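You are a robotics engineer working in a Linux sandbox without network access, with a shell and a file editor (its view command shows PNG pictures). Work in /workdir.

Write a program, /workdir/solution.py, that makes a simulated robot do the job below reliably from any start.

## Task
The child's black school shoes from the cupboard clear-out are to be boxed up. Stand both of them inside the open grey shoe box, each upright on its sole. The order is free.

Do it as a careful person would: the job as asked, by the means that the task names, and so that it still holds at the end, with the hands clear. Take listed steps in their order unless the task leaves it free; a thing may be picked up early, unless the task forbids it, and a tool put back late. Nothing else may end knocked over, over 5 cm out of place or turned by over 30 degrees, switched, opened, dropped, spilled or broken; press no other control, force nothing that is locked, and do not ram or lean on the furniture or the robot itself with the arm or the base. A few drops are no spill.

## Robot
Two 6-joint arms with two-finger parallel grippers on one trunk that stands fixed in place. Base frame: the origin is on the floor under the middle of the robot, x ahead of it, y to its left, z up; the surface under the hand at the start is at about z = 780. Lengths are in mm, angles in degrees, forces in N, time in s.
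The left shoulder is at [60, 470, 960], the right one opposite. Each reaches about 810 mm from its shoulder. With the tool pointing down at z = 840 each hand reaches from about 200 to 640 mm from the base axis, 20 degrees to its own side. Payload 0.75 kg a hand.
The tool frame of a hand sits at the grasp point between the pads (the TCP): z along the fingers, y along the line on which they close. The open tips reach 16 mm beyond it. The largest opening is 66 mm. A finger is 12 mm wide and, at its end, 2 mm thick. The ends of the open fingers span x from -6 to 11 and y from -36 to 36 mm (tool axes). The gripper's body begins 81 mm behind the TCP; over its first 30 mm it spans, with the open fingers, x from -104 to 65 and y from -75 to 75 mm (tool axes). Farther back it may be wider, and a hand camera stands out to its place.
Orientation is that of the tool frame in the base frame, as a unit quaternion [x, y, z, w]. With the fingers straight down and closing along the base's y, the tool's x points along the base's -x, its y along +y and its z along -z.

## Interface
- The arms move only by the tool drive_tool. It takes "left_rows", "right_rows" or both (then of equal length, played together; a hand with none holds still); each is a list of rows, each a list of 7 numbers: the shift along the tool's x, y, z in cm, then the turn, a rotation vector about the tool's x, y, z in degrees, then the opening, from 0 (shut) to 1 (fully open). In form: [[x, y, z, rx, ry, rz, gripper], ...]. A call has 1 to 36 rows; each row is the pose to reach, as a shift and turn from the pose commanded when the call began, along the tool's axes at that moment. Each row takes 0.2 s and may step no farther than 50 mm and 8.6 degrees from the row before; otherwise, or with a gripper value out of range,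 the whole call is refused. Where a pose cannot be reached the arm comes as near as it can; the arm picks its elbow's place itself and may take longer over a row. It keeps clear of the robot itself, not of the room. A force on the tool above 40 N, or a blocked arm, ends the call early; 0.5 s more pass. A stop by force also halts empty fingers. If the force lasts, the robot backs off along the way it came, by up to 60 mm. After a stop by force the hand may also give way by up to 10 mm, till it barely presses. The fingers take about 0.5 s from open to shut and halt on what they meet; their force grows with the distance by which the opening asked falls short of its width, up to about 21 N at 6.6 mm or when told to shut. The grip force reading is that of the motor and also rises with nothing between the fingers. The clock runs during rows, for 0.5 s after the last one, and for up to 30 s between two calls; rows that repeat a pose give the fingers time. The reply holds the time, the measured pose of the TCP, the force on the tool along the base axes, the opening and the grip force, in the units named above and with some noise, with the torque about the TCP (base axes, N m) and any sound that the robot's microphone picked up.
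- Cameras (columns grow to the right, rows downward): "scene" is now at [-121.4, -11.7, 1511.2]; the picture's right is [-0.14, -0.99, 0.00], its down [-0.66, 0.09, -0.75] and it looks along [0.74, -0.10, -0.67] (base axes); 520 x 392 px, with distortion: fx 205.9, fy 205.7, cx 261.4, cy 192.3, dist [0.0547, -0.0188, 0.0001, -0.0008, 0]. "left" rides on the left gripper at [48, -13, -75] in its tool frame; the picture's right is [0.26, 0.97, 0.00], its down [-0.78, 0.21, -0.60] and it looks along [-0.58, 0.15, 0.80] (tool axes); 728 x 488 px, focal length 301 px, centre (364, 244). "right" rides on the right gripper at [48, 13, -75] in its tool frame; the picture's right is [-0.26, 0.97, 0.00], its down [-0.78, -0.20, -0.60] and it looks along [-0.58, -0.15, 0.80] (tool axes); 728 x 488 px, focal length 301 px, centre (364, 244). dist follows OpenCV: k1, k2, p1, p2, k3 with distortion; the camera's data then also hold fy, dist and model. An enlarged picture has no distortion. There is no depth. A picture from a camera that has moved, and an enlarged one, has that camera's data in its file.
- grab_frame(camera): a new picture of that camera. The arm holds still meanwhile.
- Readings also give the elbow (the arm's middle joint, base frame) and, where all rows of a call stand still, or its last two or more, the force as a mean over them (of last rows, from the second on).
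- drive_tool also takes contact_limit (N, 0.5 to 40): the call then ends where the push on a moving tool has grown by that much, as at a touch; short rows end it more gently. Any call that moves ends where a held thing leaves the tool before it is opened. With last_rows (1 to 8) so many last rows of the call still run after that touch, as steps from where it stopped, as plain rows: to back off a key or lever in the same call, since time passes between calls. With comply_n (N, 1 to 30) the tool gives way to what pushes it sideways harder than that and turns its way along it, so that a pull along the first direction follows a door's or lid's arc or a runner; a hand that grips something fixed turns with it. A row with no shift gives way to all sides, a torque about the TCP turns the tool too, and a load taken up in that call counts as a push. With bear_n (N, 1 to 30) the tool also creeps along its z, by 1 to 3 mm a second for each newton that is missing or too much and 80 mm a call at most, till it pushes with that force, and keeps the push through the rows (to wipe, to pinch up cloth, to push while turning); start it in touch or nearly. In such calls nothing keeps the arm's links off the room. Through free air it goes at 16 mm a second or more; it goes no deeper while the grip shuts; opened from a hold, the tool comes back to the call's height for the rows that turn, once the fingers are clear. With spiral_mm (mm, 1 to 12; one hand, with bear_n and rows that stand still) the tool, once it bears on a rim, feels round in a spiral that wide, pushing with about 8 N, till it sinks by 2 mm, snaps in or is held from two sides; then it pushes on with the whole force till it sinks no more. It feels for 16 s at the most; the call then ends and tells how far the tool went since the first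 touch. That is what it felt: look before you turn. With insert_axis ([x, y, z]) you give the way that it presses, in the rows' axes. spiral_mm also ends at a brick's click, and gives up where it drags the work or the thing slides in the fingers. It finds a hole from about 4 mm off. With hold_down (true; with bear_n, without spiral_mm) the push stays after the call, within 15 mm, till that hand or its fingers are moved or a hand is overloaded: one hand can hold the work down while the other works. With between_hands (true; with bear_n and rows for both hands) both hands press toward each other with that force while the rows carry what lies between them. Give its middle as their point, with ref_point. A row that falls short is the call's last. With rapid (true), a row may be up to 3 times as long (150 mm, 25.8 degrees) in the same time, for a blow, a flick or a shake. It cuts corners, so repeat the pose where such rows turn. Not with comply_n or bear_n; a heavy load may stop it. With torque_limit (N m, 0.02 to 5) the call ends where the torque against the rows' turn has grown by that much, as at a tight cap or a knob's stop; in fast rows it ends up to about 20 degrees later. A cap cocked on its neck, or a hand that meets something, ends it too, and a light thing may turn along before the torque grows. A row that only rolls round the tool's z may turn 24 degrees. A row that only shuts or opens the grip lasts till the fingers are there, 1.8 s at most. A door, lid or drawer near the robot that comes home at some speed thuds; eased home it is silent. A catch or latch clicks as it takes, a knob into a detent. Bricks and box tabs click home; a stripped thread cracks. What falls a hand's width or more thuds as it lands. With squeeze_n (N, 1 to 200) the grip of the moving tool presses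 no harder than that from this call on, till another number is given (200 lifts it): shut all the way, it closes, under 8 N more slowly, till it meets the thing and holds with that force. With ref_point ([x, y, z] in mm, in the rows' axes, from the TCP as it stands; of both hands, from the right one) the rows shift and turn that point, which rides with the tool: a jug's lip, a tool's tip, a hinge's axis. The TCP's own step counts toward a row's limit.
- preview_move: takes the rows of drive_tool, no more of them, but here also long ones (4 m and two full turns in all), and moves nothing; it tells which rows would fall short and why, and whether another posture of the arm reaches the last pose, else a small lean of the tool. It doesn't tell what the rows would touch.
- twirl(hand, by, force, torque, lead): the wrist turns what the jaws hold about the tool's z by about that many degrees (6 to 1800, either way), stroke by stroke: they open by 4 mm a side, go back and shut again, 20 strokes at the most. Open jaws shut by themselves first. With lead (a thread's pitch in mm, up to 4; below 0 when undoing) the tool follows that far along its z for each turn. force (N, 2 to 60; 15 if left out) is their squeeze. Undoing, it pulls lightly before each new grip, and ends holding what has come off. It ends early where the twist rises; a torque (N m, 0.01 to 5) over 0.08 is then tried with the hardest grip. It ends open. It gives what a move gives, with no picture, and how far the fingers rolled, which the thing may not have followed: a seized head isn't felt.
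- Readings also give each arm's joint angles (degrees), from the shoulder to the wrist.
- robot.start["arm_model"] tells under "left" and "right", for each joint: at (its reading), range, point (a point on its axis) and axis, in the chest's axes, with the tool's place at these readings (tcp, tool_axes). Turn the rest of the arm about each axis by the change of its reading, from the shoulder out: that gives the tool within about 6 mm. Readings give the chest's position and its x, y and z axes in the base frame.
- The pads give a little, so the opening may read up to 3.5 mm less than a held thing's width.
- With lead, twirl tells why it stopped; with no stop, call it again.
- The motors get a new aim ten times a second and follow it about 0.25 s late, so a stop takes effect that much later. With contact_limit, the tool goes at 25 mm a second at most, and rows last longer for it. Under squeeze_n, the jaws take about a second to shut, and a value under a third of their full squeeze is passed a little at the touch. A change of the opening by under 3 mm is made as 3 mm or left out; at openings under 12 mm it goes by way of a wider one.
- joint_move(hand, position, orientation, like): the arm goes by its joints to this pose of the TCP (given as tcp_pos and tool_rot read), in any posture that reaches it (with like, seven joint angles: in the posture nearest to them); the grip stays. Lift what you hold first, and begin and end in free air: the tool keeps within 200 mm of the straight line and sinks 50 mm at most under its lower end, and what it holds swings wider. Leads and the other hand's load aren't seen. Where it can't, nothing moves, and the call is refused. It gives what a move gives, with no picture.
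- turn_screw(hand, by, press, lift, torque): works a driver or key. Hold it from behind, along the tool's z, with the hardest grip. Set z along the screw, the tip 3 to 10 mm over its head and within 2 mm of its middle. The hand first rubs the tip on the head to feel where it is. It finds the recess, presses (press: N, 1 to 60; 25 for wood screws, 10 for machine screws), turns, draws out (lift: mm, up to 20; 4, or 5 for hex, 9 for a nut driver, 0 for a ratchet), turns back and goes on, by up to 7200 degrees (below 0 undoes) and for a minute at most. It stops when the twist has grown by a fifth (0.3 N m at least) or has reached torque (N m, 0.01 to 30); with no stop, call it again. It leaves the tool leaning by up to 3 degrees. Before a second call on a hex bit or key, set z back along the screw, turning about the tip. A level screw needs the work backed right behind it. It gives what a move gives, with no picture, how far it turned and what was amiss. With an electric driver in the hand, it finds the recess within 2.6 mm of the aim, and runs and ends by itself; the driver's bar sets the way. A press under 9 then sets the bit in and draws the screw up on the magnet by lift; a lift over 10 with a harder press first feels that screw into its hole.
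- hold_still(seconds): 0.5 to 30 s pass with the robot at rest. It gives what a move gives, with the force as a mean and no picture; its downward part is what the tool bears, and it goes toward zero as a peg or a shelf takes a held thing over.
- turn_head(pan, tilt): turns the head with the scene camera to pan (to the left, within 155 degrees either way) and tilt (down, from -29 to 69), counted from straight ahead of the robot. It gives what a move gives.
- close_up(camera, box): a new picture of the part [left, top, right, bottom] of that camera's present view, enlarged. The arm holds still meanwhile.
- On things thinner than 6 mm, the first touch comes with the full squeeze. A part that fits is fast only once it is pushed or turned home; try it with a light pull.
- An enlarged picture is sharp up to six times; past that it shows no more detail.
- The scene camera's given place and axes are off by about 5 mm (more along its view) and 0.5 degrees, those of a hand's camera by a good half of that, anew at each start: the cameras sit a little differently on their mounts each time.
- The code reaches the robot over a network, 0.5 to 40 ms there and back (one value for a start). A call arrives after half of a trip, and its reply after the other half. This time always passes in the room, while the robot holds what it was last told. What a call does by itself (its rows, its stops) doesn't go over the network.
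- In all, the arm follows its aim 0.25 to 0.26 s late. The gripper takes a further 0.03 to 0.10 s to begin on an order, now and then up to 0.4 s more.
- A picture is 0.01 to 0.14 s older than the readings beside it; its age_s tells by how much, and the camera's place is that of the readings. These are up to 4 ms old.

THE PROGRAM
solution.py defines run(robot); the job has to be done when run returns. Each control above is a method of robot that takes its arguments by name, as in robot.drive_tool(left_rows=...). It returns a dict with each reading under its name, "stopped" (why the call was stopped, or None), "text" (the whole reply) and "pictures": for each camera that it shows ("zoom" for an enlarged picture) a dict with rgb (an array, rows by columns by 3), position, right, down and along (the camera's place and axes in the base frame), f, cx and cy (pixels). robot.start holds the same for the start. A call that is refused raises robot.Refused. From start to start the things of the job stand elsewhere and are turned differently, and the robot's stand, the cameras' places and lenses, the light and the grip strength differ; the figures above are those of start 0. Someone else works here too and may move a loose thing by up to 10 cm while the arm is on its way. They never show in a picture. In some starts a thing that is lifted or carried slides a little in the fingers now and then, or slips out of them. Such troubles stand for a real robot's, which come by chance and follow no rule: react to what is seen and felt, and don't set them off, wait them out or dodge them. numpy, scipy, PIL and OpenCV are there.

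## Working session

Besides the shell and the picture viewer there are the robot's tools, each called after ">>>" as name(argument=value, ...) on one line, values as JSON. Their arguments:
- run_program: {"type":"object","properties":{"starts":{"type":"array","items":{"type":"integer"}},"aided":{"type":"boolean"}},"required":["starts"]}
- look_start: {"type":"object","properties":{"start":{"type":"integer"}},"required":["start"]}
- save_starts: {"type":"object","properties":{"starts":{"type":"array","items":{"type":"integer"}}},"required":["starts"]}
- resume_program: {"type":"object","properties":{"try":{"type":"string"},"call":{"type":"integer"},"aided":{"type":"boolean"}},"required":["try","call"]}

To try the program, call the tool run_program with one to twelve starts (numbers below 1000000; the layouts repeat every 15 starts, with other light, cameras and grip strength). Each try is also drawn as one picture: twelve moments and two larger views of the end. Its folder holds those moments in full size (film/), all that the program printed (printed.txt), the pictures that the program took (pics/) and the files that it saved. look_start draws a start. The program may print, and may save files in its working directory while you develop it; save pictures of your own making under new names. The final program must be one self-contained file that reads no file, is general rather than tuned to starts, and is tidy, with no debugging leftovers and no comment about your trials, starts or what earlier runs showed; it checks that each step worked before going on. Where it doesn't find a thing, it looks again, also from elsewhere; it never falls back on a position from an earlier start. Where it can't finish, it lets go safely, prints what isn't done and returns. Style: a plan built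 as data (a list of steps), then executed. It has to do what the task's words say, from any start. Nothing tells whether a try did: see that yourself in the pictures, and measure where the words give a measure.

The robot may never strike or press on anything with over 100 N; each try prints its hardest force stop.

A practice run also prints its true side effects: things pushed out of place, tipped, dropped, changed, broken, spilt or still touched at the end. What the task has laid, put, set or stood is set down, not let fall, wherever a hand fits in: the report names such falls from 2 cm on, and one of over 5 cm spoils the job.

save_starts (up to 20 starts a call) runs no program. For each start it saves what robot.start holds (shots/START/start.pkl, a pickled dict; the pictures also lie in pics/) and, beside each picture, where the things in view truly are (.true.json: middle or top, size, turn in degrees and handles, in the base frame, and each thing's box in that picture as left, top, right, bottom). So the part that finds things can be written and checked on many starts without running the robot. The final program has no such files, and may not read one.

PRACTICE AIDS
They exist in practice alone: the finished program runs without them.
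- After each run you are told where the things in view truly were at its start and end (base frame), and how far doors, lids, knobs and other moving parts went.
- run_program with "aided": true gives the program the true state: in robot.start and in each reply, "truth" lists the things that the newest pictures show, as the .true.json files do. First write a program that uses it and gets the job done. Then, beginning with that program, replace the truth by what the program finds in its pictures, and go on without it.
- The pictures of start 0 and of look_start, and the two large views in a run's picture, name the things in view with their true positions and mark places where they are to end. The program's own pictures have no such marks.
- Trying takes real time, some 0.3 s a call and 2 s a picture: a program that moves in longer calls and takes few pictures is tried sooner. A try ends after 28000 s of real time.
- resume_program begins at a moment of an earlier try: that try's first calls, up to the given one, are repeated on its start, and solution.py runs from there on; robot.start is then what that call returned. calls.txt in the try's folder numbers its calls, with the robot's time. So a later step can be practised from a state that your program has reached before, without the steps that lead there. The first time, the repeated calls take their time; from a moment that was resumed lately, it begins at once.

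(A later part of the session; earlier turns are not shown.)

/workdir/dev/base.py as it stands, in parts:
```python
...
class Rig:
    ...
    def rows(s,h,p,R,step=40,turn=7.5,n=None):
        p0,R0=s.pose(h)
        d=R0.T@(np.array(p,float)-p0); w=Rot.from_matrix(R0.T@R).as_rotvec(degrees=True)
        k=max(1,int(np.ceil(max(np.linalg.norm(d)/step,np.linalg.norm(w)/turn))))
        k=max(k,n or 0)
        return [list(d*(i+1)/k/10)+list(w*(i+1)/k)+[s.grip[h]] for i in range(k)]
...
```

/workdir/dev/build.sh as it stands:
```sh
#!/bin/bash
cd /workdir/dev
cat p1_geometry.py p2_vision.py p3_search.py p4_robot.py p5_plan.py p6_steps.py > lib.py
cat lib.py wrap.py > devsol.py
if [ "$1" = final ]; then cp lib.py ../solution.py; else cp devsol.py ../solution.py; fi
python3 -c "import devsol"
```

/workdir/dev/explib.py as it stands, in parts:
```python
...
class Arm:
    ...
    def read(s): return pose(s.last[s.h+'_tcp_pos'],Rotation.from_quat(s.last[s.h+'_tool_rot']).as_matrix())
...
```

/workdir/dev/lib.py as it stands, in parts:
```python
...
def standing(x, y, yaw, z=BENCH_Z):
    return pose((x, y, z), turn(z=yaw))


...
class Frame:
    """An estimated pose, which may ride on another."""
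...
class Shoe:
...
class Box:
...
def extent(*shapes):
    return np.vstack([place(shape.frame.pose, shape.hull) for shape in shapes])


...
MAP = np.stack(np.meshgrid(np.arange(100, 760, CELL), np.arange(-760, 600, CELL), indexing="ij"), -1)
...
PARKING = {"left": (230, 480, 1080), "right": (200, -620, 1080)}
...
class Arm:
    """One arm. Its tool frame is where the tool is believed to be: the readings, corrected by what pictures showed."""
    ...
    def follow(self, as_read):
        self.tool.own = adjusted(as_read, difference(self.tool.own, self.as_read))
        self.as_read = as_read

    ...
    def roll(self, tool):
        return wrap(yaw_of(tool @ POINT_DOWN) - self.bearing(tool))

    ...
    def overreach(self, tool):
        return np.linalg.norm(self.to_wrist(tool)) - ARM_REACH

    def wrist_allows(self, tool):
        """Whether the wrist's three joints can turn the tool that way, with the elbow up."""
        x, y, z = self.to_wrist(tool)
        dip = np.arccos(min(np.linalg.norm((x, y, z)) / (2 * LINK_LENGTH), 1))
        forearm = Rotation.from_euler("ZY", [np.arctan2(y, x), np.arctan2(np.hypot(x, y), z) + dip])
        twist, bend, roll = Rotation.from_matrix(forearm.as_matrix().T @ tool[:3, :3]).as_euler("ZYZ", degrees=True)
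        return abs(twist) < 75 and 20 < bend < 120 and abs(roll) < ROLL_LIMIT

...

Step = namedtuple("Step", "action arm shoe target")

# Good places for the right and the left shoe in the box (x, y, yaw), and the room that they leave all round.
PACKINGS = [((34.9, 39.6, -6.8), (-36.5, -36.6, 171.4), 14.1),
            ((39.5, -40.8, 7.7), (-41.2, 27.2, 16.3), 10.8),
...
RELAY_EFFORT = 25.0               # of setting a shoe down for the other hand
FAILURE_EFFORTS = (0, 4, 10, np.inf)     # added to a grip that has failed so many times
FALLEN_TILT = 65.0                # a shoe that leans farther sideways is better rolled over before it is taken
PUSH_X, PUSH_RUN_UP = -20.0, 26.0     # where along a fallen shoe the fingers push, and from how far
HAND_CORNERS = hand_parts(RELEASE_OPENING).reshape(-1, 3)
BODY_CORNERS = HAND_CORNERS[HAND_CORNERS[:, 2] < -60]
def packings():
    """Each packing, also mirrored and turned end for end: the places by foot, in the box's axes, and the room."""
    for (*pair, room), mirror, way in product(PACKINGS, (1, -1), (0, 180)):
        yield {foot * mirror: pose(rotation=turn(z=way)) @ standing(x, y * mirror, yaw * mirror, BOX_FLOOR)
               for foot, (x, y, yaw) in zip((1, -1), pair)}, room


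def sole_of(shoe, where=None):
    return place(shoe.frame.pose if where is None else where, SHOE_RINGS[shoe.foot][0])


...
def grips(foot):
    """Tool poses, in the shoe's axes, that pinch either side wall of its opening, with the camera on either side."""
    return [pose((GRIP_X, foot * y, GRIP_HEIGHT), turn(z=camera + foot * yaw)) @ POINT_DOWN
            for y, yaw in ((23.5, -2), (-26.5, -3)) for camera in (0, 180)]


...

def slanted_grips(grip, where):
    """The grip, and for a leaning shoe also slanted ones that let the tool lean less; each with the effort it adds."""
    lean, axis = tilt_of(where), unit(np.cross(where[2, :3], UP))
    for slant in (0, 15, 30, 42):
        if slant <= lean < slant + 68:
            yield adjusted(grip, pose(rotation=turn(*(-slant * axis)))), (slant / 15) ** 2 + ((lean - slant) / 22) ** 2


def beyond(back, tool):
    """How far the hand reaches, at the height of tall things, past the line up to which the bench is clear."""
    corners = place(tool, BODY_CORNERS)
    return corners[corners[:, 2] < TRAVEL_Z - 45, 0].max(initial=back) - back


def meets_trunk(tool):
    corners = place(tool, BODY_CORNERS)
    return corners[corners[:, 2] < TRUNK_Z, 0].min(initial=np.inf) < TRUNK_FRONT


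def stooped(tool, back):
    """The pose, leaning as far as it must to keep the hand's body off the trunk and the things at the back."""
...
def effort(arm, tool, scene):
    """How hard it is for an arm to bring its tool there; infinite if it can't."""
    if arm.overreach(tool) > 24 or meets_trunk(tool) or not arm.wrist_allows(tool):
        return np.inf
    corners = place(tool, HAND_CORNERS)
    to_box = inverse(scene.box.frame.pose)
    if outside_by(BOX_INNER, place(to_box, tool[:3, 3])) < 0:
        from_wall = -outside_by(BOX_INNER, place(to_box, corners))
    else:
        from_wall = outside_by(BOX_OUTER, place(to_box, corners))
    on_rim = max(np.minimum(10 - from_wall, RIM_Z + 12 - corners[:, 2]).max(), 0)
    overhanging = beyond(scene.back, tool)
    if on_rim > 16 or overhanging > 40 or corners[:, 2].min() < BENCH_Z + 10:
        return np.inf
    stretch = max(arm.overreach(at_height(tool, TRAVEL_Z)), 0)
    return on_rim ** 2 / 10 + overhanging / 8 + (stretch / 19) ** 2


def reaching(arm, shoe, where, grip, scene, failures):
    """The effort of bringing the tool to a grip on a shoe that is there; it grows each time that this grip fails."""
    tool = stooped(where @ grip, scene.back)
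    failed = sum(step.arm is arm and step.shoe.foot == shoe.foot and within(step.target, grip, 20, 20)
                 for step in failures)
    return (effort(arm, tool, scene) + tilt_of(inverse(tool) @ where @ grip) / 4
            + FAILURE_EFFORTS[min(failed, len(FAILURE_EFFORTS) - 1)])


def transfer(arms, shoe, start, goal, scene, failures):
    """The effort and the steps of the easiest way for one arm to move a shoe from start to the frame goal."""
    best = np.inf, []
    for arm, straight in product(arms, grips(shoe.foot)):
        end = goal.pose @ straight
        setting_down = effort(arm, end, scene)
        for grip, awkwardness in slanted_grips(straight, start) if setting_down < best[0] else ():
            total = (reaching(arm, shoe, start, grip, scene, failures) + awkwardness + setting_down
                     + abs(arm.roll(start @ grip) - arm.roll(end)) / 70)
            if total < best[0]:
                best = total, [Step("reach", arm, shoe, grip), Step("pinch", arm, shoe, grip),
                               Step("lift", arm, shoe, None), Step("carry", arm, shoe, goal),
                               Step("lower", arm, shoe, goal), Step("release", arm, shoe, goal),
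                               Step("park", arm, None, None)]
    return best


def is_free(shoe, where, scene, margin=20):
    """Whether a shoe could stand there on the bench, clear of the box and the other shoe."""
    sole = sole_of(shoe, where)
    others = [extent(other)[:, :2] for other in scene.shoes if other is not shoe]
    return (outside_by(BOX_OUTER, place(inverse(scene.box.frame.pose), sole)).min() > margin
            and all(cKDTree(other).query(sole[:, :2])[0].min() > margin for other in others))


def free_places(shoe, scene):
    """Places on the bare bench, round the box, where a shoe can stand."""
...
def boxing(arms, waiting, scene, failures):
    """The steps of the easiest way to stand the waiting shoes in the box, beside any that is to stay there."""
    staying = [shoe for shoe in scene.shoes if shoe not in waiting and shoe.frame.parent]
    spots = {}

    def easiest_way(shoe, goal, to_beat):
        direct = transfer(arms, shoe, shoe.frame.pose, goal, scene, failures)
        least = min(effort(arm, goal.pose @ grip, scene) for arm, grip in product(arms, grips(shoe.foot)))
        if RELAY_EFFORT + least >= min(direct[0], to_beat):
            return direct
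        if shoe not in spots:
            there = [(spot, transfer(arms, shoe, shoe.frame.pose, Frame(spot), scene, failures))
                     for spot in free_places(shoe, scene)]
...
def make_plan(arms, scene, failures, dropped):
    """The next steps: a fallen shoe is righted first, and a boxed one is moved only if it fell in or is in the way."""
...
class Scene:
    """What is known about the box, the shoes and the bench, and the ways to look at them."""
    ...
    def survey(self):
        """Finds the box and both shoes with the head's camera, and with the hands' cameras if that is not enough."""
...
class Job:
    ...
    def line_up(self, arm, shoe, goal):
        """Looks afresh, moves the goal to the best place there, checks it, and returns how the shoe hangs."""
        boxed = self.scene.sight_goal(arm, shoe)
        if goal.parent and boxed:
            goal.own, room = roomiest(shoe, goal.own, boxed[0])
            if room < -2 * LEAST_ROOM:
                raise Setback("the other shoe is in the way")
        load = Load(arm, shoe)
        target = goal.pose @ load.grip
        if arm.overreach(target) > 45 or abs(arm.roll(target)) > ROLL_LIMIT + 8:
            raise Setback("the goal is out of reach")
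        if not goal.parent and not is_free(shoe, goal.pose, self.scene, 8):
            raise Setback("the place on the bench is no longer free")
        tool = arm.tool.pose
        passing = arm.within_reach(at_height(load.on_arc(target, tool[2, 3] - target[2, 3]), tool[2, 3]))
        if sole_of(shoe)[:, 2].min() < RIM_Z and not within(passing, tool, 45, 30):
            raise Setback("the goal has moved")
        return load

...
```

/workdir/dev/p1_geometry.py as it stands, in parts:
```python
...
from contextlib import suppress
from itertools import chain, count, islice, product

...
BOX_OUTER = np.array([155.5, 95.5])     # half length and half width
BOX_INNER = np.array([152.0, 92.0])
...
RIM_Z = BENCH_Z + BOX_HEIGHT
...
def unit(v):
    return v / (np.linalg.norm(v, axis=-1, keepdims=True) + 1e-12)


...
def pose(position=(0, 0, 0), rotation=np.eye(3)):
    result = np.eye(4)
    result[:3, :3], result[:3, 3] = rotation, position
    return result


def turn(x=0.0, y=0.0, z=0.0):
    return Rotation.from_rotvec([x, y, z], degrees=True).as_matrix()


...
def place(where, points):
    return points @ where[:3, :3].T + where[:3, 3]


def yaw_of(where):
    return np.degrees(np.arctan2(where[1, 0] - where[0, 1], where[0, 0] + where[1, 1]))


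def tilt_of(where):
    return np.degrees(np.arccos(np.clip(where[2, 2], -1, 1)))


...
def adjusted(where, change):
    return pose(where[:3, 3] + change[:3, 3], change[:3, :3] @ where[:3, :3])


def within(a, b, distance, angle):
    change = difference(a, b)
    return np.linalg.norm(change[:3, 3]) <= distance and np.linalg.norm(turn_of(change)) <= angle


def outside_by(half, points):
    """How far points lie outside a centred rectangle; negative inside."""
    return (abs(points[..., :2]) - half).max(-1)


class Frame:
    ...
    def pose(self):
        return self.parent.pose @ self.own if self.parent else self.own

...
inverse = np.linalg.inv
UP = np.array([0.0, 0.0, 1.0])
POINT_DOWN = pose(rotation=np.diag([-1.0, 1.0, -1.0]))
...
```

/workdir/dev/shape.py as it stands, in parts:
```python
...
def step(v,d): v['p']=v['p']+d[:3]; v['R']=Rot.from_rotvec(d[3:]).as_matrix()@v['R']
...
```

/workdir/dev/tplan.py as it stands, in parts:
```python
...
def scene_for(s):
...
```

```bash
cd /workdir/dev; cat ../runs/031_start201/pics/007_zoom.json; echo; cat tplan.py; cat mc.py
```

```text
{"position": [-126.1, -7.1, 1502.3], "right": [-0.0867, -0.9962, 0.0], "down": [-0.7401, 0.0644, -0.6694], "along": [0.6669, -0.0581, -0.7429], "f": 494.6, "cx": 263.4, "cy": 135.4, "age_s": 0.024}
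from off import *
import time
class R: pass
def scene_for(s):
    st=pickle.load(open(f'/workdir/shots/{s}/start.pkl','rb')); r=R(); r.start=st
    T=json.load(open(f'/workdir/shots/{s}/pics/000_scene.true.json')); T=T if isinstance(T,list) else T['things']
    sc=R(); b=[t for t in T if t['name']=='shoe box'][0]; c=b.get('centre') or b.get('top')
    sc.box=Box(Frame(standing(*c[:2],b['yaw'])))
    sc.shoes=[Shoe(Frame(standing(*t['centre'][:2],t['yaw'])),1 if t['centre'][1]>c[1] else -1) for t in T if t['name']=='school shoe']
    sc.bench=outside_by(np.array([200,520]),MAP-(c[0]+30,c[1]-60))<0
    sc.back=extent(sc.box,*sc.shoes)[:,0].max()
    sc.front=extent(sc.box,*sc.shoes)[:,0].min()
    return sc,[Arm(r,h) for h in PARKING]
if __name__=='__main__':
  for s in range(15):
        sc,arms=scene_for(s)
        t=time.time(); plan=make_plan(arms,sc,[],set()); out=[]
        for st in plan:
            if st.action=='reach': grip=st.target; lean=tilt_of(stooped(st.shoe.frame.pose@grip,sc.back)@POINT_DOWN)
            if st.action=='carry':
                tool=st.target.pose@grip; c=place(tool,hand_parts(18)).reshape(-1,3); fw=-outside_by(BOX_INNER,place(inverse(sc.box.frame.pose),c))
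                rim=np.minimum(10-fw,RIM_Z+12-c[:,2]).max() if st.target.parent else -99
                out.append(f"{st.arm.hand[0]}{st.shoe.foot:+d} lean {lean:.0f} over {st.arm.overreach(tool):.0f} rim {rim:.0f} bey {beyond(sc.back,tool):.0f}")
        print(s,round(sc.back),' | '.join(out),'%.1fs'%(time.time()-t))
from tplan import *
import sys
rng=np.random.default_rng(int(sys.argv[1]))
bad=0;n=0
for s in range(8,15):
    T=json.load(open(f'/workdir/shots/{s}/pics/000_scene.true.json')); T=T if isinstance(T,list) else T['things']
    tr=[t for t in T if t['name']=='trainer']
    cart=[570,620,570,620,520,520,570,620,620,570,520,570,570,570,570][s]
    res=[]
    for k in range(int(sys.argv[2])):
        sc,arms=scene_for(s); edge=cart-345; sc.front=max(edge+8,208)
        sc.bench=(MAP[...,0]>sc.front)&(MAP[...,0]<cart)&(MAP[...,1]<380)
        sh=sc.shoes[k%2]
        for _ in range(100):
            a=rng.uniform(0,2*np.pi); d=rng.uniform(50,100); o=sh.frame.own
            w=standing(o[0,3]+d*np.cos(a),o[1,3]+d*np.sin(a),yaw_of(o)+rng.uniform(-20,20))
            so=sole_of(sh,w)
            if is_free(sh,w,sc,3) and so[:,0].max()<cart-3 and so[:,0].min()>edge-10 and so[:,1].max()<420: break
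        else: continue
        sh.frame.own=w; sc.back=max(sc.back,so[:,0].max())
        plan=make_plan(arms,sc,[],set()); feet={p.shoe.foot for p in plan if p.shoe}
        n+=1
        if len(feet)<2: bad+=1; res.append((sh.foot,np.round(w[:2,3]).tolist(),round(yaw_of(w))))
    print(s,cart,res,flush=True)
print(bad,n)
```

```bash
cd /workdir/dev; cat > re201.py <<'EOF'
from off import *
import os
class Fake:
    """replays pictures of a run in order"""
    class Refused(Exception): pass
    def __init__(s, d):
        s.d=d; s.files=sorted(f for f in glob.glob(d+'/pics/*.png') if not os.path.basename(f).startswith('000'))
        s.start=pickle.load(open('/workdir/shots/6/start.pkl','rb'))
    def pic(s):
        f=s.files.pop(0); p=json.load(open(f[:-3]+'json')); p['rgb']=cv2.imread(f)[:,:,::-1].copy(); print('  pic',os.path.basename(f)); return p
    def turn_head(s,**k): pass
    def grab_frame(s,camera): return {'pictures':{camera:s.pic()}}
    def close_up(s,**k): return {'pictures':{'zoom':s.pic()}}
r=Fake('/workdir/runs/031_start201'); arms=[Arm(r,h) for h in PARKING]
for a in arms:
    a.follow(pose(PARKING[a.hand])@POINT_DOWN); a.elbow=a.shoulder+(0,0,300)
sc=Scene(r,arms); sc.survey()
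print('box',sc.box.frame.pose[:3,3],yaw_of(sc.box.frame.pose),'back',sc.back,'front',sc.front,sc.left,sc.right)
for sh in sc.shoes: print(sh.foot,sh.frame.pose[:3,3],yaw_of(sh.frame.pose),tilt_of(sh.frame.pose))
print([(s.action,s.arm.hand) for s in make_plan(arms,sc,[],set())])
sh=[s for s in sc.shoes if s.frame.pose[1,3]>100][0]
for arm in arms:
  for g in grips(sh.foot):
    t=stooped(sh.frame.pose@g,sc.back)
    c=place(t,HAND_CORNERS); fw=outside_by(BOX_OUTER,place(inverse(sc.box.frame.pose),c))
    print(arm.hand,t[:3,3],'lean',round(tilt_of(t@POINT_DOWN)),'roll',round(arm.roll(t)),'over',round(arm.overreach(t)),'wrist',arm.wrist_allows(t),'bey',round(beyond(sc.back,t)),'rim',np.minimum(10-fw,RIM_Z+12-c[:,2]).max().round(),reaching(arm,sh,sh.frame.pose,g,sc,[]))
pickle.dump((sc.box.frame.pose,[(s.foot,s.frame.pose) for s in sc.shoes],sc.bench,sc.back,sc.front,sc.left,sc.right),open('s201.pkl','wb'))
EOF
python3 re201.py
```

```text
  pic 006_scene.png
  pic 007_zoom.png
  pic 008_zoom.png
  pic 009_zoom.png
  pic 010_zoom.png
  pic 011_zoom.png
  pic 012_zoom.png
box [376.7  79.1 780. ] -78.3856433866219 back 514.4588209716804 front 224.0 448.0 -760.0
-1 [ 378.4 -311.6  780. ] 121.51010131848868 1.7075472925031877e-06
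1 [411.5 329.  780. ] 177.00927181193342 8.537736462515939e-07
[('reach', 'right'), ('pinch', 'right'), ('lift', 'right'), ('carry', 'right'), ('lower', 'right'), ('release', 'right'), ('park', 'right')]
left [455.2 303.1 823. ] lean 0 roll -162 over -148 wrist False bey 8 rim 4.0 inf
left [455.2 303.1 823. ] lean 20 roll 18 over -212 wrist True bey 13 rim 19.0 inf
left [457.9 353.1 823. ] lean 0 roll -170 over -163 wrist False bey 11 rim -20.0 inf
left [457.9 353.1 823. ] lean 25 roll 10 over -245 wrist False bey 6 rim -13.0 inf
right [455.2 303.1 823. ] lean 0 roll 112 over 289 wrist True bey 8 rim 4.0 inf
right [455.2 303.1 823. ] lean 20 roll -68 over 259 wrist True bey 13 rim 19.0 inf
right [457.9 353.1 823. ] lean 0 roll 110 over 334 wrist True bey 11 rim -20.0 inf
right [457.9 353.1 823. ] lean 25 roll -70 over 300 wrist True bey 6 rim -13.0 inf
```

```bash
cd /workdir/dev; python3 - <<'EOF'
import pickle,numpy as np
st=pickle.load(open('/workdir/shots/6/start.pkl','rb'))
for h in ('left','right'):
    m=st['arm_model'][h]
    print(h,[j['range'] for j in m['joints']] if 'joints' in m else m)
from tplan import *
for s in range(15):
    sc,arms=scene_for(s); b=sc.box.frame.pose
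    print(s,b[:2,3],round(yaw_of(b)),[(sh.frame.pose[:2,3].tolist(),round(yaw_of(sh.frame.pose)),'gap',round(outside_by(BOX_OUTER,place(inverse(b),sole_of(sh))).min()),'x',sole_of(sh)[:,0].min().round(),sole_of(sh)[:,0].max().round()) for sh in sc.shoes],'boxx',extent(sc.box)[:,0].min().round(),extent(sc.box)[:,0].max().round(),[570,620,570,620,520,520,570,620,620,570,520,570,570,570,570][s])
EOF
```

```text
left {'at': [50.79, 10.69, 0.01, 82.96, -0.02, 87.06, 50.64], 'range': [[-175.0, 175.0], [-104.0, 70.0], [0.0, 0.0], [2.0, 178.0], [-175.0, 175.0], [-105.0, 126.0], [-175.0, 175.0]], 'point': [[60.0, 470.0, -48.0], [60.0, 470.0, 0.0], [60.0, 470.0, 0.0], [132.2, 381.5, 283.7], [258.3, 226.9, 271.0], [321.4, 149.5, 264.6], [320.6, 150.6, 159.9]], 'axis': [[0.0, 0.0, -1.0], [0.7749, 0.6321, 0.0], [0.0, 0.0, 0.0], [0.7749, 0.6321, 0.0], [-0.6308, 0.7733, 0.0637], [0.7749, 0.6321, 0.0003], [0.0076, -0.0098, 0.9999]], 'slides': [False, False, False, False, False, False, False], 'tcp': [320.0, 151.5, 64.9], 'tool_axes': [[-1.0, 0.0018, 0.0068], [0.0019, 1.0, 0.0097], [-0.0068, 0.0098, -0.9999]]}
right {'at': [60.46, 16.82, 0.0, 67.47, 0.02, 96.45, 60.38], 'range': [[-175.0, 175.0], [-104.0, 70.0], [0.0, 0.0], [2.0, 178.0], [-175.0, 175.0], [-105.0, 126.0], [-175.0, 175.0]], 'point': [[60.0, -470.0, -48.1], [60.0, -470.0, 0.0], [60.0, -470.0, 0.0], [130.9, -344.9, 269.9], [229.0, -171.8, 289.8], [278.1, -85.2, 299.8], [277.4, -86.3, 195.0]], 'axis': [[0.0, 0.0, 1.0], [-0.87, 0.4931, 0.0], [0.0, 0.0, 0.0], [-0.87, 0.4931, 0.0], [0.4907, 0.8657, 0.0995], [-0.87, 0.4931, 0.0004], [-0.0067, -0.011, -0.9999]], 'slides': [False, False, False, False, False, False, False], 'tcp': [276.8, -87.4, 100.0], 'tool_axes': [[-1.0, -0.0006, 0.0059], [-0.0006, 0.9999, -0.011], [-0.0059, -0.011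, -0.9999]]}
0 [410. -41.] -99 [([385.0, 275.0], 169, 'gap', 111, 'x', np.float64(282.0), np.float64(487.0)), ([350.0, -331.0], 150, 'gap', 76, 'x', np.float64(259.0), np.float64(443.0))] boxx 291.0 529.0 570
1 [431.  -8.] -3 [([422.0, 288.0], -54, 'gap', 115, 'x', np.float64(349.0), np.float64(501.0)), ([435.0, -348.0], 90, 'gap', 141, 'x', np.float64(392.0), np.float64(479.0))] boxx 271.0 591.0 620
2 [ 388. -149.] -173 [([396.0, 269.0], -115, 'gap', 223, 'x', np.float64(335.0), np.float64(456.0)), ([341.0, -446.0], -160, 'gap', 148, 'x', np.float64(240.0), np.float64(439.0))] boxx 222.0 554.0 570
3 [420. -52.] -7 [([534.0, 212.0], 95, 'gap', 79, 'x', np.float64(486.0), np.float64(575.0)), ([383.0, -509.0], -75, 'gap', 265, 'x', np.float64(335.0), np.float64(436.0))] boxx 254.0 586.0 620
4 [335. -68.] 89 [([360.0, 220.0], -98, 'gap', 30, 'x', np.float64(312.0), np.float64(400.0)), ([314.0, -428.0], -137, 'gap', 125, 'x', np.float64(226.0), np.float64(397.0))] boxx 237.0 433.0 520
5 [325. -51.] -75 [([381.0, 292.0], -46, 'gap', 73, 'x', np.float64(300.0), np.float64(467.0)), ([288.0, -400.0], -70, 'gap', 69, 'x', np.float64(234.0), np.float64(345.0))] boxx 193.0 457.0 520
6 [382.  80.] 102 [([413.0, 329.0], 178, 'gap', 38, 'x', np.float64(310.0), np.float64(516.0)), ([387.0, -311.0], 122, 'gap', 127, 'x', np.float64(319.0), np.float64(455.0))] boxx 256.0 508.0 570
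7 [ 426. -139.] -172 [([431.0, 262.0], 76, 'gap', 203, 'x', np.float64(384.0), np.float64(483.0)), ([353.0, -431.0], 97, 'gap', 81, 'x', np.float64(306.0), np.float64(391.0))] boxx 259.0 593.0 620
8 [436.  52.] -172 [([488.0, 313.0], -81, 'gap', 53, 'x', np.float64(446.0), np.float64(540.0)), ([464.0, -417.0], -111, 'gap', 279, 'x', np.float64(399.0), np.float64(520.0))] boxx 269.0 603.0 620
9 [407.  14.] -105 [([345.0, 307.0], -21, 'gap', 65, 'x', np.float64(247.0), np.float64(445.0)), ([360.0, -391.0], 151, 'gap', 191, 'x', np.float64(268.0), np.float64(453.0))] boxx 275.0 539.0 570
10 [ 371. -117.] -89 [([438.0, 248.0], 34, 'gap', 139, 'x', np.float64(348.0), np.float64(526.0)), ([401.0, -415.0], 122, 'gap', 47, 'x', np.float64(333.0), np.float64(469.0))] boxx 273.0 469.0 520
11 [371.  -4.] -77 [([422.0, 330.0], -44, 'gap', 70, 'x', np.float64(340.0), np.float64(509.0)), ([333.0, -382.0], 51, 'gap', 131, 'x', np.float64(257.0), np.float64(415.0))] boxx 243.0 499.0 570
12 [396. -86.] 93 [([336.0, 286.0], -15, 'gap', 164, 'x', np.float64(236.0), np.float64(438.0)), ([280.0, -410.0], -84, 'gap', 59, 'x', np.float64(241.0), np.float64(327.0))] boxx 292.0 500.0 570
13 [401. -41.] 84 [([438.0, 297.0], -10, 'gap', 139, 'x', np.float64(336.0), np.float64(541.0)), ([314.0, -415.0], 100, 'gap', 124, 'x', np.float64(265.0), np.float64(356.0))] boxx 290.0 512.0 570
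14 [374. -62.] -16 [([386.0, 205.0], -124, 'gap', 63, 'x', np.float64(316.0), np.float64(456.0)), ([355.0, -424.0], 64, 'gap', 157, 'x', np.float64(293.0), np.float64(425.0))] boxx 198.0 550.0 570
```

```bash
cd /workdir/dev; cat > mc2.py <<'EOF'
import sys,pickle,time,importlib,numpy as np
L=importlib.import_module(sys.argv[1]); globals().update({k:getattr(L,k) for k in dir(L) if not k.startswith('__')})
np.set_printoptions(suppress=True,precision=0)
class R: pass
r=R(); r.start=pickle.load(open('/workdir/shots/6/start.pkl','rb')); arms=[Arm(r,h) for h in PARKING]
def layout(seed):
    rng=np.random.default_rng(seed); sc=R(); cart=rng.choice([520,570,620]); edge=cart-345
    while True:
        sc.box=Box(Frame(standing(rng.uniform(320,440),rng.uniform(-160,90),rng.choice([0,90])+rng.uniform(-18,18))))
        x=extent(sc.box)[:,0]
        if x.min()>edge-35 and x.max()<cart-15 and x.min()>190: break
    sc.shoes=[]; left=rng.uniform(400,450)
    for foot,ys in ((1,(200,335)),(-1,(-515,-305))):
        sh=Shoe(Frame(np.eye(4)),foot); sc.shoes.append(sh)
        for k in range(10000):
            sh.frame.own=standing(rng.uniform(270,540),rng.uniform(*ys),rng.uniform(-180,180)); so=sole_of(sh)
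            if is_free(sh,sh.frame.own,sc,28) and so[:,0].min()>max(edge+8,215) and so[:,0].max()<cart-10 and so[:,1].max()<left: break
    sc.back=extent(sc.box,*sc.shoes)[:,0].max(); sc.moved=0
    if seed%2:
        sh=sc.shoes[rng.integers(2)]; o=sh.frame.own
        for _ in range(100):
            a=rng.uniform(0,2*np.pi); d=rng.uniform(50,100)
            w=standing(o[0,3]+d*np.cos(a),o[1,3]+d*np.sin(a),yaw_of(o)+rng.uniform(-20,20)); so=sole_of(sh,w)
            if is_free(sh,w,sc,3) and so[:,0].max()<cart-3 and so[:,0].min()>edge-10 and so[:,1].max()<left+20: sh.frame.own=w; sc.moved=sh.foot; break
        sc.back=max(sc.back,extent(*sc.shoes)[:,0].max())
    sc.front=max(edge+8,208); sc.cart=cart; sc.left=left; sc.right=-760
    sc.bench=(MAP[...,0]>sc.front)&(MAP[...,0]<cart)&(MAP[...,1]<left)
    return sc
def why(sc,sh):
    arm=arms[0] if sh.foot==1 else arms[1]; out=[]
    for g in grips(sh.foot):
        t=stooped(sh.frame.pose@g,sc.back); c=place(t,HAND_CORNERS); fw=outside_by(BOX_OUTER,place(inverse(sc.box.frame.pose),c))
        out.append(f"[l{tilt_of(t@POINT_DOWN):.0f} r{arm.roll(t):.0f} o{arm.overreach(t):.0f} w{int(arm.wrist_allows(t))} b{beyond(sc.back,t):.0f} rim{np.minimum(10-fw,RIM_Z+12-c[:,2]).max():.0f} t{int(meets_trunk(t))}]")
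    return ' '.join(out)
if __name__=='__main__':
  mode=sys.argv[2]; bad=n=0; T=[]
  for seed in range(int(sys.argv[3]),int(sys.argv[4])):
    sc=layout(seed); n+=1
    if mode=='pick':
        for sh in sc.shoes:
            e=min(reaching(a,sh,sh.frame.pose,g,sc,[])+k for a in arms for s in grips(sh.foot) for g,k in slanted_grips(s,sh.frame.pose)); T.append(e)
            if not np.isfinite(e): bad+=1; print(seed,sh.foot,'moved' if sc.moved==sh.foot else '',sh.frame.pose[:2,3],round(yaw_of(sh.frame.pose)),'gap',outside_by(BOX_OUTER,place(inverse(sc.box.frame.pose),sole_of(sh))).min().round(),why(sc,sh),flush=True)
    else:
        t=time.process_time(); plan=make_plan(arms,sc,[],set()); T.append(time.process_time()-t); feet={p.shoe.foot for p in plan if p.shoe}
        if len(feet)<2: bad+=1; print(seed,feet,sc.box.frame.pose[:2,3],round(yaw_of(sc.box.frame.pose)),sc.cart,round(sc.back),[(s.frame.pose[:2,3],round(yaw_of(s.frame.pose))) for s in sc.shoes],'%.1fs'%T[-1],flush=True)
  print(bad,n,np.percentile(np.minimum(T,999),[50,75,90,97,99,100]).round(1).tolist())
EOF
cp lib.py w0.py; (timeout 560 python3 mc2.py w0 plan 0 300 > mc_a.txt 2>&1 &); timeout 500 python3 mc2.py w0 pick 0 2000 | tail -50; sleep 100; cat mc_a.txt
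```

```text
81 1 moved [452. 154.] 97 gap 4.0 [l0 r139 o-57 w1 b5 rim35 t0] [l0 r-41 o-57 w1 b5 rim34 t0] [l25 r134 o-87 w1 b13 rim43 t0] [l25 r-46 o-87 w1 b13 rim43 t0]
109 1 moved [446. 241.] 160 gap 13.0 [l0 r-170 o-81 w0 b6 rim27 t0] [l20 r10 o-138 w1 b9 rim27 t0] [l10 r-177 o-120 w0 b10 rim7 t0] [l30 r3 o-178 w1 b5 rim19 t0]
162 -1  [ 375. -454.] -165 gap 210.0 [l0 r-171 o-221 w0 b7 rim-140 t0] [l20 r9 o-290 w0 b11 rim-145 t0] [l5 r-162 o-229 w0 b14 rim-187 t0] [l25 r18 o-298 w0 b14 rim-192 t0]
724 1  [401. 326.] 176 gap 29.0 [l0 r-162 o-157 w0 b8 rim4 t0] [l20 r18 o-220 w1 b13 rim20 t0] [l0 r-170 o-171 w0 b12 rim-8 t0] [l25 r10 o-253 w0 b7 rim0 t0]
980 1  [407. 322.] 158 gap 33.0 [l0 r-178 o-154 w0 b5 rim4 t0] [l20 r2 o-216 w1 b8 rim18 t0] [l10 r174 o-188 w0 b11 rim-8 t0] [l30 r-6 o-250 w0 b6 rim-8 t0]
1035 -1 moved [ 377. -461.] -174 gap 108.0 [l0 r-178 o-215 w0 b8 rim-29 t0] [l20 r2 o-284 w0 b13 rim-29 t0] [l0 r-169 o-212 w0 b13 rim-78 t0] [l25 r11 o-298 w0 b8 rim-79 t0]
1147 -1  [ 374. -495.] 166 gap 331.0 [l5 r170 o-230 w0 b12 rim-313 t0] [l25 r-10 o-299 w0 b12 rim-303 t0] [l0 r179 o-220 w0 b5 rim-359 t0] [l20 r-1 o-288 w0 b10 rim-349 t0]
1148 1  [384. 320.] 170 gap 36.0 [l0 r-166 o-170 w0 b7 rim4 t0] [l20 r14 o-231 w1 b12 rim22 t0] [l5 r-174 o-198 w0 b10 rim-21 t0] [l25 r6 o-262 w0 b10 rim-8 t0]
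1574 -1  [ 469. -354.] -147 gap 43.0 [l0 r-165 o-115 w0 b2 rim4 t0] [l15 r15 o-164 w1 b11 rim20 t0] [l15 r-158 o-152 w0 b9 rim-15 t0] [l30 r22 o-200 w0 b8 rim-13 t0]
1745 -1 moved [ 397. -243.] -165 gap 4.0 [l0 r162 o-121 w0 b4 rim26 t0] [l20 r-18 o-176 w1 b8 rim32 t0] [l5 r169 o-150 w0 b11 rim8 t0] [l25 r-11 o-209 w1 b11 rim21 t0]
1757 -1 moved [ 446. -378.] -176 gap 53.0 [l0 r170 o-132 w0 b8 rim4 t0] [l20 r-10 o-199 w1 b13 rim16 t0] [l0 r178 o-139 w0 b11 rim-30 t0] [l25 r-2 o-224 w0 b6 rim-29 t0]
1779 1 moved [558. 134.] 87 gap 47.0 [l0 r124 o27 w1 b8 rim4 t0] [l0 r-56 o27 w1 b8 rim4 t0] [l30 r120 o-11 w1 b7 rim22 t0] [l30 r-60 o-11 w1 b7 rim22 t0]
1861 1 moved [421. 218.] 143 gap 6.0 [l0 r179 o-93 w0 b1 rim22 t0] [l15 r-1 o-133 w1 b8 rim25 t0] [l15 r172 o-134 w0 b10 rim15 t0] [l30 r-8 o-175 w1 b8 rim25 t0]
13 2000 [0.0, 0.0, 1.7, 6.1, 9.3, 999.0]
```

```bash
cd /workdir/dev; sleep 240; cat mc_a.txt; pgrep -af mc2
```

```text
71 {-1} [ 391. -150.] 101 620 601 [(array([530., 272.]), -63), (array([ 480., -412.]), -5)] 28.2s
81 {-1} [325.  85.] 105 520 507 [(array([452., 154.]), 97), (array([ 349., -428.]), -72)] 16.5s
8683 timeout 560 python3 mc2.py w0 plan 0 300
```

```bash
cd /workdir/dev; pkill -f mc2.py; mkdir -p old5; cp p*.py old5/; python3 - <<'EOF'
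s=open('p5_plan.py').read()
def rep(a,b):
    global s
    assert s.count(a)==1,(a,s.count(a))
    s=s.replace(a,b)
def between(a,b,new):
    global s
    i=s.index(a); j=s.index(b,i); s=s[:i]+new+s[j:]
rep('''Step = namedtuple("Step", "action arm shoe target")
''','''Step = namedtuple("Step", "action arm shoe target")
# A way to take a shoe: the tool's pose in the shoe's axes as it closes and once the shoe has settled in the fingers.
Pickup = namedtuple("Pickup", "effort arm grip straight roll")
''')
rep('''FAILURE_EFFORTS =''','''BUMP_EFFORT = 10.0                # of a grip that swings the shoe against something
FAILURE_EFFORTS =''')
rep('''HAND_CORNERS = hand''','''# Turns of the tool on a shoe's wall, about the shoe's axes, that the closing fingers put right; the least first.
SKEWS = sorted(product((0, -12, 12, -24, 24), [0], (0, -9, 9, -18, 18)), key=np.linalg.norm)
HAND_CORNERS = hand''')
between('def slanted_grips','def beyond','''def varied_grips(straight, where, skews):
    """The grip with each skew, and for a leaning shoe also slanted so that the tool leans less; each with its effort."""
    lean, axis = tilt_of(where), unit(np.cross(where[2, :3], UP))
    for skew, slant in product(skews, (0, 15, 30, 42)):
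        if slant <= lean < slant + 68 and slant + np.linalg.norm(skew) < 45:
            yield (adjusted(straight, pose(rotation=turn(*(-slant * axis)) @ turn(*skew))), skew,
                   (slant / 15) ** 2 + ((lean - slant) / 22) ** 2 + np.linalg.norm(skew) / 2)


''')
rep('within(step.target, grip, 20, 20)','within(step.target, grip, 20, 75)')
between('def transfer','def is_free','''def pickups(arms, shoe, where, scene, failures, skews):
    """For each arm and each of the grips, the easiest way to take a shoe that is there, if there is one."""
    found = []
    for arm, straight in product(arms, grips(shoe.foot)):
        least, best = np.inf, None
        for grip, skew, total in varied_grips(straight, where, skews):
            if total < least:
                total += reaching(arm, shoe, where, grip, scene, failures)
            if total < least and any(skew) and not is_free(shoe, where @ grip @ inverse(straight), scene, 0):
                total += BUMP_EFFORT
            if total < least:
                least, best = total, grip
        if least < np.inf:
            found.append(Pickup(least, arm, best, straight, arm.roll(where @ best)))
    return found


def transfer(shoe, options, goal, scene):
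    """The effort and the steps of the easiest way to take a shoe by one of the pickups and set it on the frame goal."""
    best = np.inf, []
    for taking, arm, grip, straight, roll in options:
        end = goal.pose @ straight
        total = taking + effort(arm, end, scene) + abs(roll - arm.roll(end)) / 70
        if total < best[0]:
            best = total, [Step("reach", arm, shoe, grip), Step("pinch", arm, shoe, grip),
                           Step("lift", arm, shoe, None), Step("carry", arm, shoe, goal),
                           Step("lower", arm, shoe, goal), Step("release", arm, shoe, goal),
                           Step("park", arm, None, None)]
    return best


''')
between('    spots = {}\n','    best = np.inf, []\n    for places','''    options = {shoe: pickups(arms, shoe, shoe.frame.pose, scene, failures, SKEWS) for shoe in waiting}

    @cache
    def relays(shoe):
        """The ways to set the shoe down elsewhere on the bench, each with the pickups from there."""
        there = ((spot, *transfer(shoe, options[shoe], Frame(spot), scene)) for spot in free_places(shoe, scene))
        return [(RELAY_EFFORT + total, steps, pickups(arms, shoe, spot, scene, failures, SKEWS[:1]))
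                for spot, total, steps in there if steps]

    def easiest_way(shoe, goal, to_beat):
        way = transfer(shoe, options[shoe], goal, scene)
        least = min(effort(arm, goal.pose @ grip, scene) for arm, grip in product(arms, grips(shoe.foot)))
        for first_effort, first_steps, onward in relays(shoe) if RELAY_EFFORT + least < min(way[0], to_beat) else ():
            if first_effort + least < way[0]:
                second_effort, second_steps = transfer(shoe, onward, goal, scene)
                if first_effort + second_effort < way[0]:
                    way = first_effort + second_effort, first_steps + second_steps
        return way

''')
open('p5_plan.py','w').write(s)
s=open('p1_geometry.py').read()
rep("from itertools","from functools import cache\nfrom itertools")
open('p1_geometry.py','w').write(s)
s=open('mc2.py').read()
rep("e=min(reaching(a,sh,sh.frame.pose,g,sc,[])+k for a in arms for s in grips(sh.foot) for g,k in slanted_grips(s,sh.frame.pose)); T.append(e)","e=min([p.effort for p in pickups(arms,sh,sh.frame.pose,sc,[],SKEWS)],default=np.inf); T.append(e)")
open('mc2.py','w').write(s)
EOF
cp ../solution.py keep_solution.py; ./build.sh; cp keep_solution.py ../solution.py; awk 'length>120' lib.py; cp lib.py w1.py; (timeout 1500 python3 mc2.py w1 plan 0 400 > mc_a.txt 2>&1 &); time timeout 550 python3 mc2.py w1 pick 0 2000 | tail -50; cat mc_a.txt
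```

```text
    """The grip with each skew, and for a leaning shoe also slanted so that the tool leans less; each with its effort."""
81 1 moved [452. 154.] 97 gap 4.0 [l0 r139 o-57 w1 b5 rim35 t0] [l0 r-41 o-57 w1 b5 rim34 t0] [l25 r134 o-87 w1 b13 rim43 t0] [l25 r-46 o-87 w1 b13 rim43 t0]
1 2000 [0.0, 0.0, 1.7, 5.6, 7.8, 999.0]
real	1m3.739s
user	1m3.360s
sys	0m0.068s
```

```bash
cd /workdir/dev; sed -i 's/The grip with each skew, and for a leaning shoe also slanted so that the tool leans less; each with its effort./The grip with each skew, on a leaning shoe also slanted so that the tool leans less; each with its effort./' p5_plan.py; cat > cmp.py <<'EOF'
import w0,w1,tplan,time,numpy as np
from tplan import scene_for
for s in range(15):
    res=[]
    for W in (w0,w1):
        sc,arms=scene_for(s); t=time.process_time(); p=W.make_plan(arms,sc,[],set())
        res.append(([(x.action,x.arm.hand,np.round(getattr(x.target,'own',x.target),2).tolist()) for x in p if x.target is not None],time.process_time()-t))
    print(s,res[0][0]==res[1][0],'%.1f %.1f'%(res[0][1],res[1][1]),len(res[1][0]))
EOF
python3 cmp.py; sleep 200; cat mc_a.txt
```

```text
0 True 1.4 1.0 10
1 True 0.0 0.0 10
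2 True 5.5 2.3 15
3 True 5.0 2.4 10
4 True 0.9 0.9 10
5 True 0.1 0.1 10
6 True 2.0 1.3 10
7 True 3.5 1.9 15
8 True 3.5 2.2 10
9 True 0.0 0.0 10
10 True 2.7 1.2 10
11 True 0.1 0.1 10
12 True 2.1 0.9 10
13 True 1.4 1.2 10
14 True 0.0 0.0 10
71 {-1} [ 391. -150.] 101 620 601 [(array([530., 272.]), -63), (array([ 480., -412.]), -5)] 4.1s
81 {-1} [325.  85.] 105 520 507 [(array([452., 154.]), 97), (array([ 349., -428.]), -72)] 4.5s
192 {-1} [ 393. -158.] 75 620 524 [(array([446., 236.]), 50), (array([ 364., -502.]), 65)] 2.2s
209 {-1} [ 433. -148.] 105 620 593 [(array([496., 297.]), -158), (array([ 411., -489.]), 8)] 3.6s
237 {-1} [ 419. -139.] 81 620 539 [(array([418., 247.]), -172), (array([ 414., -468.]), -119)] 2.6s
239 {-1} [427. -97.] -16 620 602 [(array([406., 265.]), -171), (array([ 358., -317.]), 80)] 6.0s
240 {-1} [422. -67.] 15 620 598 [(array([375., 275.]), 55), (array([ 523., -496.]), -90)] 6.7s
287 {-1} [ 406. -158.] 98 620 607 [(array([460., 188.]), 27), (array([ 415., -477.]), -102)] 4.1s
```

```bash
cd /workdir/dev; cat mc_a.txt | tail -5; cat > why2.py <<'EOF'
import sys; sys.argv=[0,'w1']
from mc2 import *
for seed in (71,192,209,237,239,240,287):
    sc=layout(seed); sh=sc.shoes[0]; a=arms[0]; rows=[]
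    for places,room in packings():
        for g in grips(1):
            t=sc.box.frame.pose@places[1]@g; c=place(t,HAND_CORNERS); fw=-outside_by(BOX_INNER,place(inverse(sc.box.frame.pose),c))
            rows.append((round(a.overreach(t)),round(a.roll(t)),a.wrist_allows(t),round(beyond(sc.back,t)),round(np.minimum(10-fw,RIM_Z+12-c[:,2]).max()),room))
    sp=list(free_places(sh,sc))
    o=sorted((round(arms[1].overreach(s@g)),np.round(s[:2,3]).tolist(),round(yaw_of(s))) for s in sp for g in grips(1) if s[1,3]>sc.box.frame.pose[1,3])
    print(seed,sorted(rows)[:3],len(sp),o[:2],[round(p.effort) for p in pickups(arms,sh,sh.frame.pose,sc,[],SKEWS)])
EOF
python3 why2.py
```

```text
209 {-1} [ 433. -148.] 105 620 593 [(array([496., 297.]), -158), (array([ 411., -489.]), 8)] 3.6s
237 {-1} [ 419. -139.] 81 620 539 [(array([418., 247.]), -172), (array([ 414., -468.]), -119)] 2.6s
239 {-1} [427. -97.] -16 620 602 [(array([406., 265.]), -171), (array([ 358., -317.]), 80)] 6.0s
240 {-1} [422. -67.] 15 620 598 [(array([375., 275.]), 55), (array([ 523., -496.]), -90)] 6.7s
287 {-1} [ 406. -158.] 98 620 607 [(array([460., 188.]), 27), (array([ 415., -477.]), -102)] 4.1s
71 [(25, -35, np.True_, 0, 13, 10.8), (25, 145, np.True_, 0, 3, 10.8), (49, -25, np.True_, 0, 10, 9.2)] 390 [(34, [415.0, 90.0], 11), (34, [415.0, 90.0], 11)] [1, 1, 0, 0]
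192 [(38, -65, np.True_, 0, 13, 10.8), (38, 115, np.True_, 0, 3, 10.8), (82, -66, np.True_, 0, 5, 10.8)] 180 [(40, [415.0, 82.0], -15), (40, [415.0, 82.0], -15)] [0, 0, 1, 0]
209 [(45, -34, np.True_, 0, 13, 10.8), (45, 146, np.True_, 0, 3, 10.8), (67, -23, np.True_, 0, 10, 9.2)] 339 [(23, [390.0, 92.0], 45), (23, [390.0, 92.0], 45)] [4, 8, 0, 6]
237 [(33, -62, np.True_, 0, 13, 10.8), (33, 118, np.True_, 0, 3, 10.8), (76, -63, np.True_, 0, 5, 10.8)] 205 [(53, [415.0, 101.0], -9), (53, [415.0, 101.0], -9)] [0, 5, 0, 4]
239 [(-8, -141, np.True_, 0, 20, 9.2), (-8, 39, np.True_, 0, 20, 9.2), (25, -138, np.True_, 0, 0, 9.2)] 749 [(40, [415.0, 83.0], -16), (40, [415.0, 83.0], -16)] [0, 0, 0, 0]
240 [(-15, -106, np.True_, 0, 20, 9.2), (-15, 74, np.True_, 0, 20, 9.2), (0, -120, np.True_, 0, 29, 9.2)] 811 [(41, [390.0, 113.0], 45), (41, [390.0, 113.0], 45)] [0, 0, 0, 0]
287 [(39, -40, np.True_, 0, 13, 10.8), (39, 140, np.True_, 0, 3, 10.8), (66, -29, np.True_, 0, 10, 9.2)] 377 [(28, [415.0, 82.0], 8), (28, [415.0, 82.0], 8)] [0, 0, 0, 0]
```

```bash
cd /workdir/dev; python3 - <<'EOF'
s=open('p5_plan.py').read()
def rep(a,b):
    global s
    assert s.count(a)==1,(a,s.count(a))
    s=s.replace(a,b)
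rep('''BUMP_EFFORT =''','''STRAIN_EFFORT = 40.0              # of a pose that the arm reaches only with its tool leaning markedly
SLIGHT_OVERREACH, GREATEST_OVERREACH = 24.0, 48.0
BUMP_EFFORT =''')
rep('''    if arm.overreach(tool) > 24 or meets_trunk''','''    overreach = arm.overreach(tool)
    if overreach > GREATEST_OVERREACH or meets_trunk''')
rep('''(stretch / 19) ** 2
''','''(stretch / 19) ** 2 + STRAIN_EFFORT * (overreach > SLIGHT_OVERREACH)
''')
open('p5_plan.py','w').write(s)
s=open('p6_steps.py').read()
rep("arm.overreach(target) > 45 or","arm.overreach(target) > GREATEST_OVERREACH + 15 or")
open('p6_steps.py','w').write(s)
EOF
cat mc_a.txt | tail -4; pkill -f mc2.py; ./build.sh; cp keep_solution.py ../solution.py; awk 'length>120' lib.py; cp lib.py w1.py; (timeout 2500 python3 mc2.py w1 plan 0 500 > mc_a.txt 2>&1 &); python3 cmp.py; cat > why3.py <<'EOF'
from tplan import *
for s in range(15):
    sc,arms=scene_for(s); out=[]
    for sh in sc.shoes:
        a=arms[0] if sh.foot==1 else arms[1]; rows=[]
        for places,room in packings():
            for g in grips(sh.foot):
                t=sc.box.frame.pose@places[sh.foot]@g
                e=effort(a,t,sc)
                if np.isfinite(e): rows.append((round(e),round(a.overreach(t)),room))
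        out.append(sorted(rows)[:3])
    print(s,out)
EOF
python3 why3.py
```

```text
237 {-1} [ 419. -139.] 81 620 539 [(array([418., 247.]), -172), (array([ 414., -468.]), -119)] 2.6s
239 {-1} [427. -97.] -16 620 602 [(array([406., 265.]), -171), (array([ 358., -317.]), 80)] 6.0s
240 {-1} [422. -67.] 15 620 598 [(array([375., 275.]), 55), (array([ 523., -496.]), -90)] 6.7s
287 {-1} [ 406. -158.] 98 620 607 [(array([460., 188.]), 27), (array([ 415., -477.]), -102)] 4.1s
0 True 1.5 1.2 10
1 True 0.0 0.1 10
2 True 6.1 2.6 15
3 True 5.4 2.9 10
4 True 0.9 1.0 10
5 True 0.1 0.1 10
6 True 2.2 1.5 10
7 True 6.1 3.5 15
8 True 6.5 3.3 10
9 True 0.0 0.1 10
10 True 3.3 1.5 10
11 True 0.1 0.1 10
12 True 2.5 1.1 10
13 True 1.6 1.6 10
14 True 0.1 0.1 10
0 [[(1, -51, 10.8), (5, -7, 10.8), (5, -6, 9.2)], [(0, -87, 9.2), (0, -85, 10.8), (0, -44, 14.1)]]
1 [[(1, -37, 9.2), (1, -27, 10.8), (4, -27, 10.8)], [(0, -44, 9.2), (1, -34, 10.8), (4, -34, 10.8)]]
2 [[], [(0, -192, 9.2), (0, -182, 10.8), (0, -139, 14.1)]]
3 [[(4, -9, 9.2), (7, 1, 10.8), (9, 1, 10.8)], [(0, -82, 9.2), (0, -72, 10.8), (0, -50, 9.2)]]
4 [[(0, -39, 9.2), (1, -73, 10.8), (1, -37, 10.8)], [(0, -149, 9.2), (0, -147, 10.8), (0, -111, 14.1)]]
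5 [[(0, -72, 9.2), (0, -67, 10.8), (1, -91, 10.8)], [(0, -124, 10.8), (0, -122, 9.2), (0, -104, 10.8)]]
6 [[(0, -137, 9.2), (0, -134, 10.8), (0, -91, 14.1)], [(2, -34, 10.8), (9, 10, 9.2), (9, 10, 10.8)]]
7 [[], [(0, -161, 9.2), (0, -151, 10.8), (0, -105, 14.1)]]
8 [[(0, -71, 9.2), (0, -62, 10.8), (0, -40, 9.2)], [(6, -2, 9.2), (8, 8, 10.8), (11, 8, 10.8)]]
9 [[(0, -42, 10.8), (0, -40, 9.2), (1, -90, 10.8)], [(0, -55, 9.2), (0, -51, 10.8), (1, -82, 10.8)]]
10 [[(4, -14, 10.8), (12, 19, 9.2), (13, 22, 10.8)], [(0, -154, 9.2), (0, -154, 10.8), (0, -129, 14.1)]]
11 [[(0, -84, 9.2), (0, -80, 10.8), (1, -110, 10.8)], [(0, -61, 10.8), (0, -60, 9.2), (0, -40, 10.8)]]
12 [[(2, -28, 10.8), (8, 6, 9.2), (9, 8, 10.8)], [(0, -113, 10.8), (0, -112, 9.2), (0, -89, 10.8)]]
13 [[(1, -59, 10.8), (3, -16, 9.2), (3, -16, 10.8)], [(0, -90, 9.2), (0, -88, 10.8), (0, -50, 14.1)]]
14 [[(1, -30, 9.2), (2, -20, 10.8), (5, -20, 10.8)], [(0, -102, 9.2), (0, -94, 10.8), (0, -88, 9.2)]]
```

```bash
cd /workdir/dev; cat > exp_skew.py <<'EOF'

_run2 = run
def run(robot):
    k = int(abs(robot.start['left_tcp_pos'][0]) * 10) % 4
    SKEWS[:] = [[(0, 0, 18), (0, 0, -18)], [(24, 0, 0), (-24, 0, 0)], [(12, 0, 9), (-12, 0, 9), (12, 0, -9), (-12, 0, -9)], [(24, 0, 18), (-24, 0, 18), (24, 0, -18), (-24, 0, -18)]][k]
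    print('skews', SKEWS[0])
    _run2(robot)
EOF
cat devsol.py exp_skew.py > ../solution.py; cat mc_a.txt
```

```text
(no output)
```

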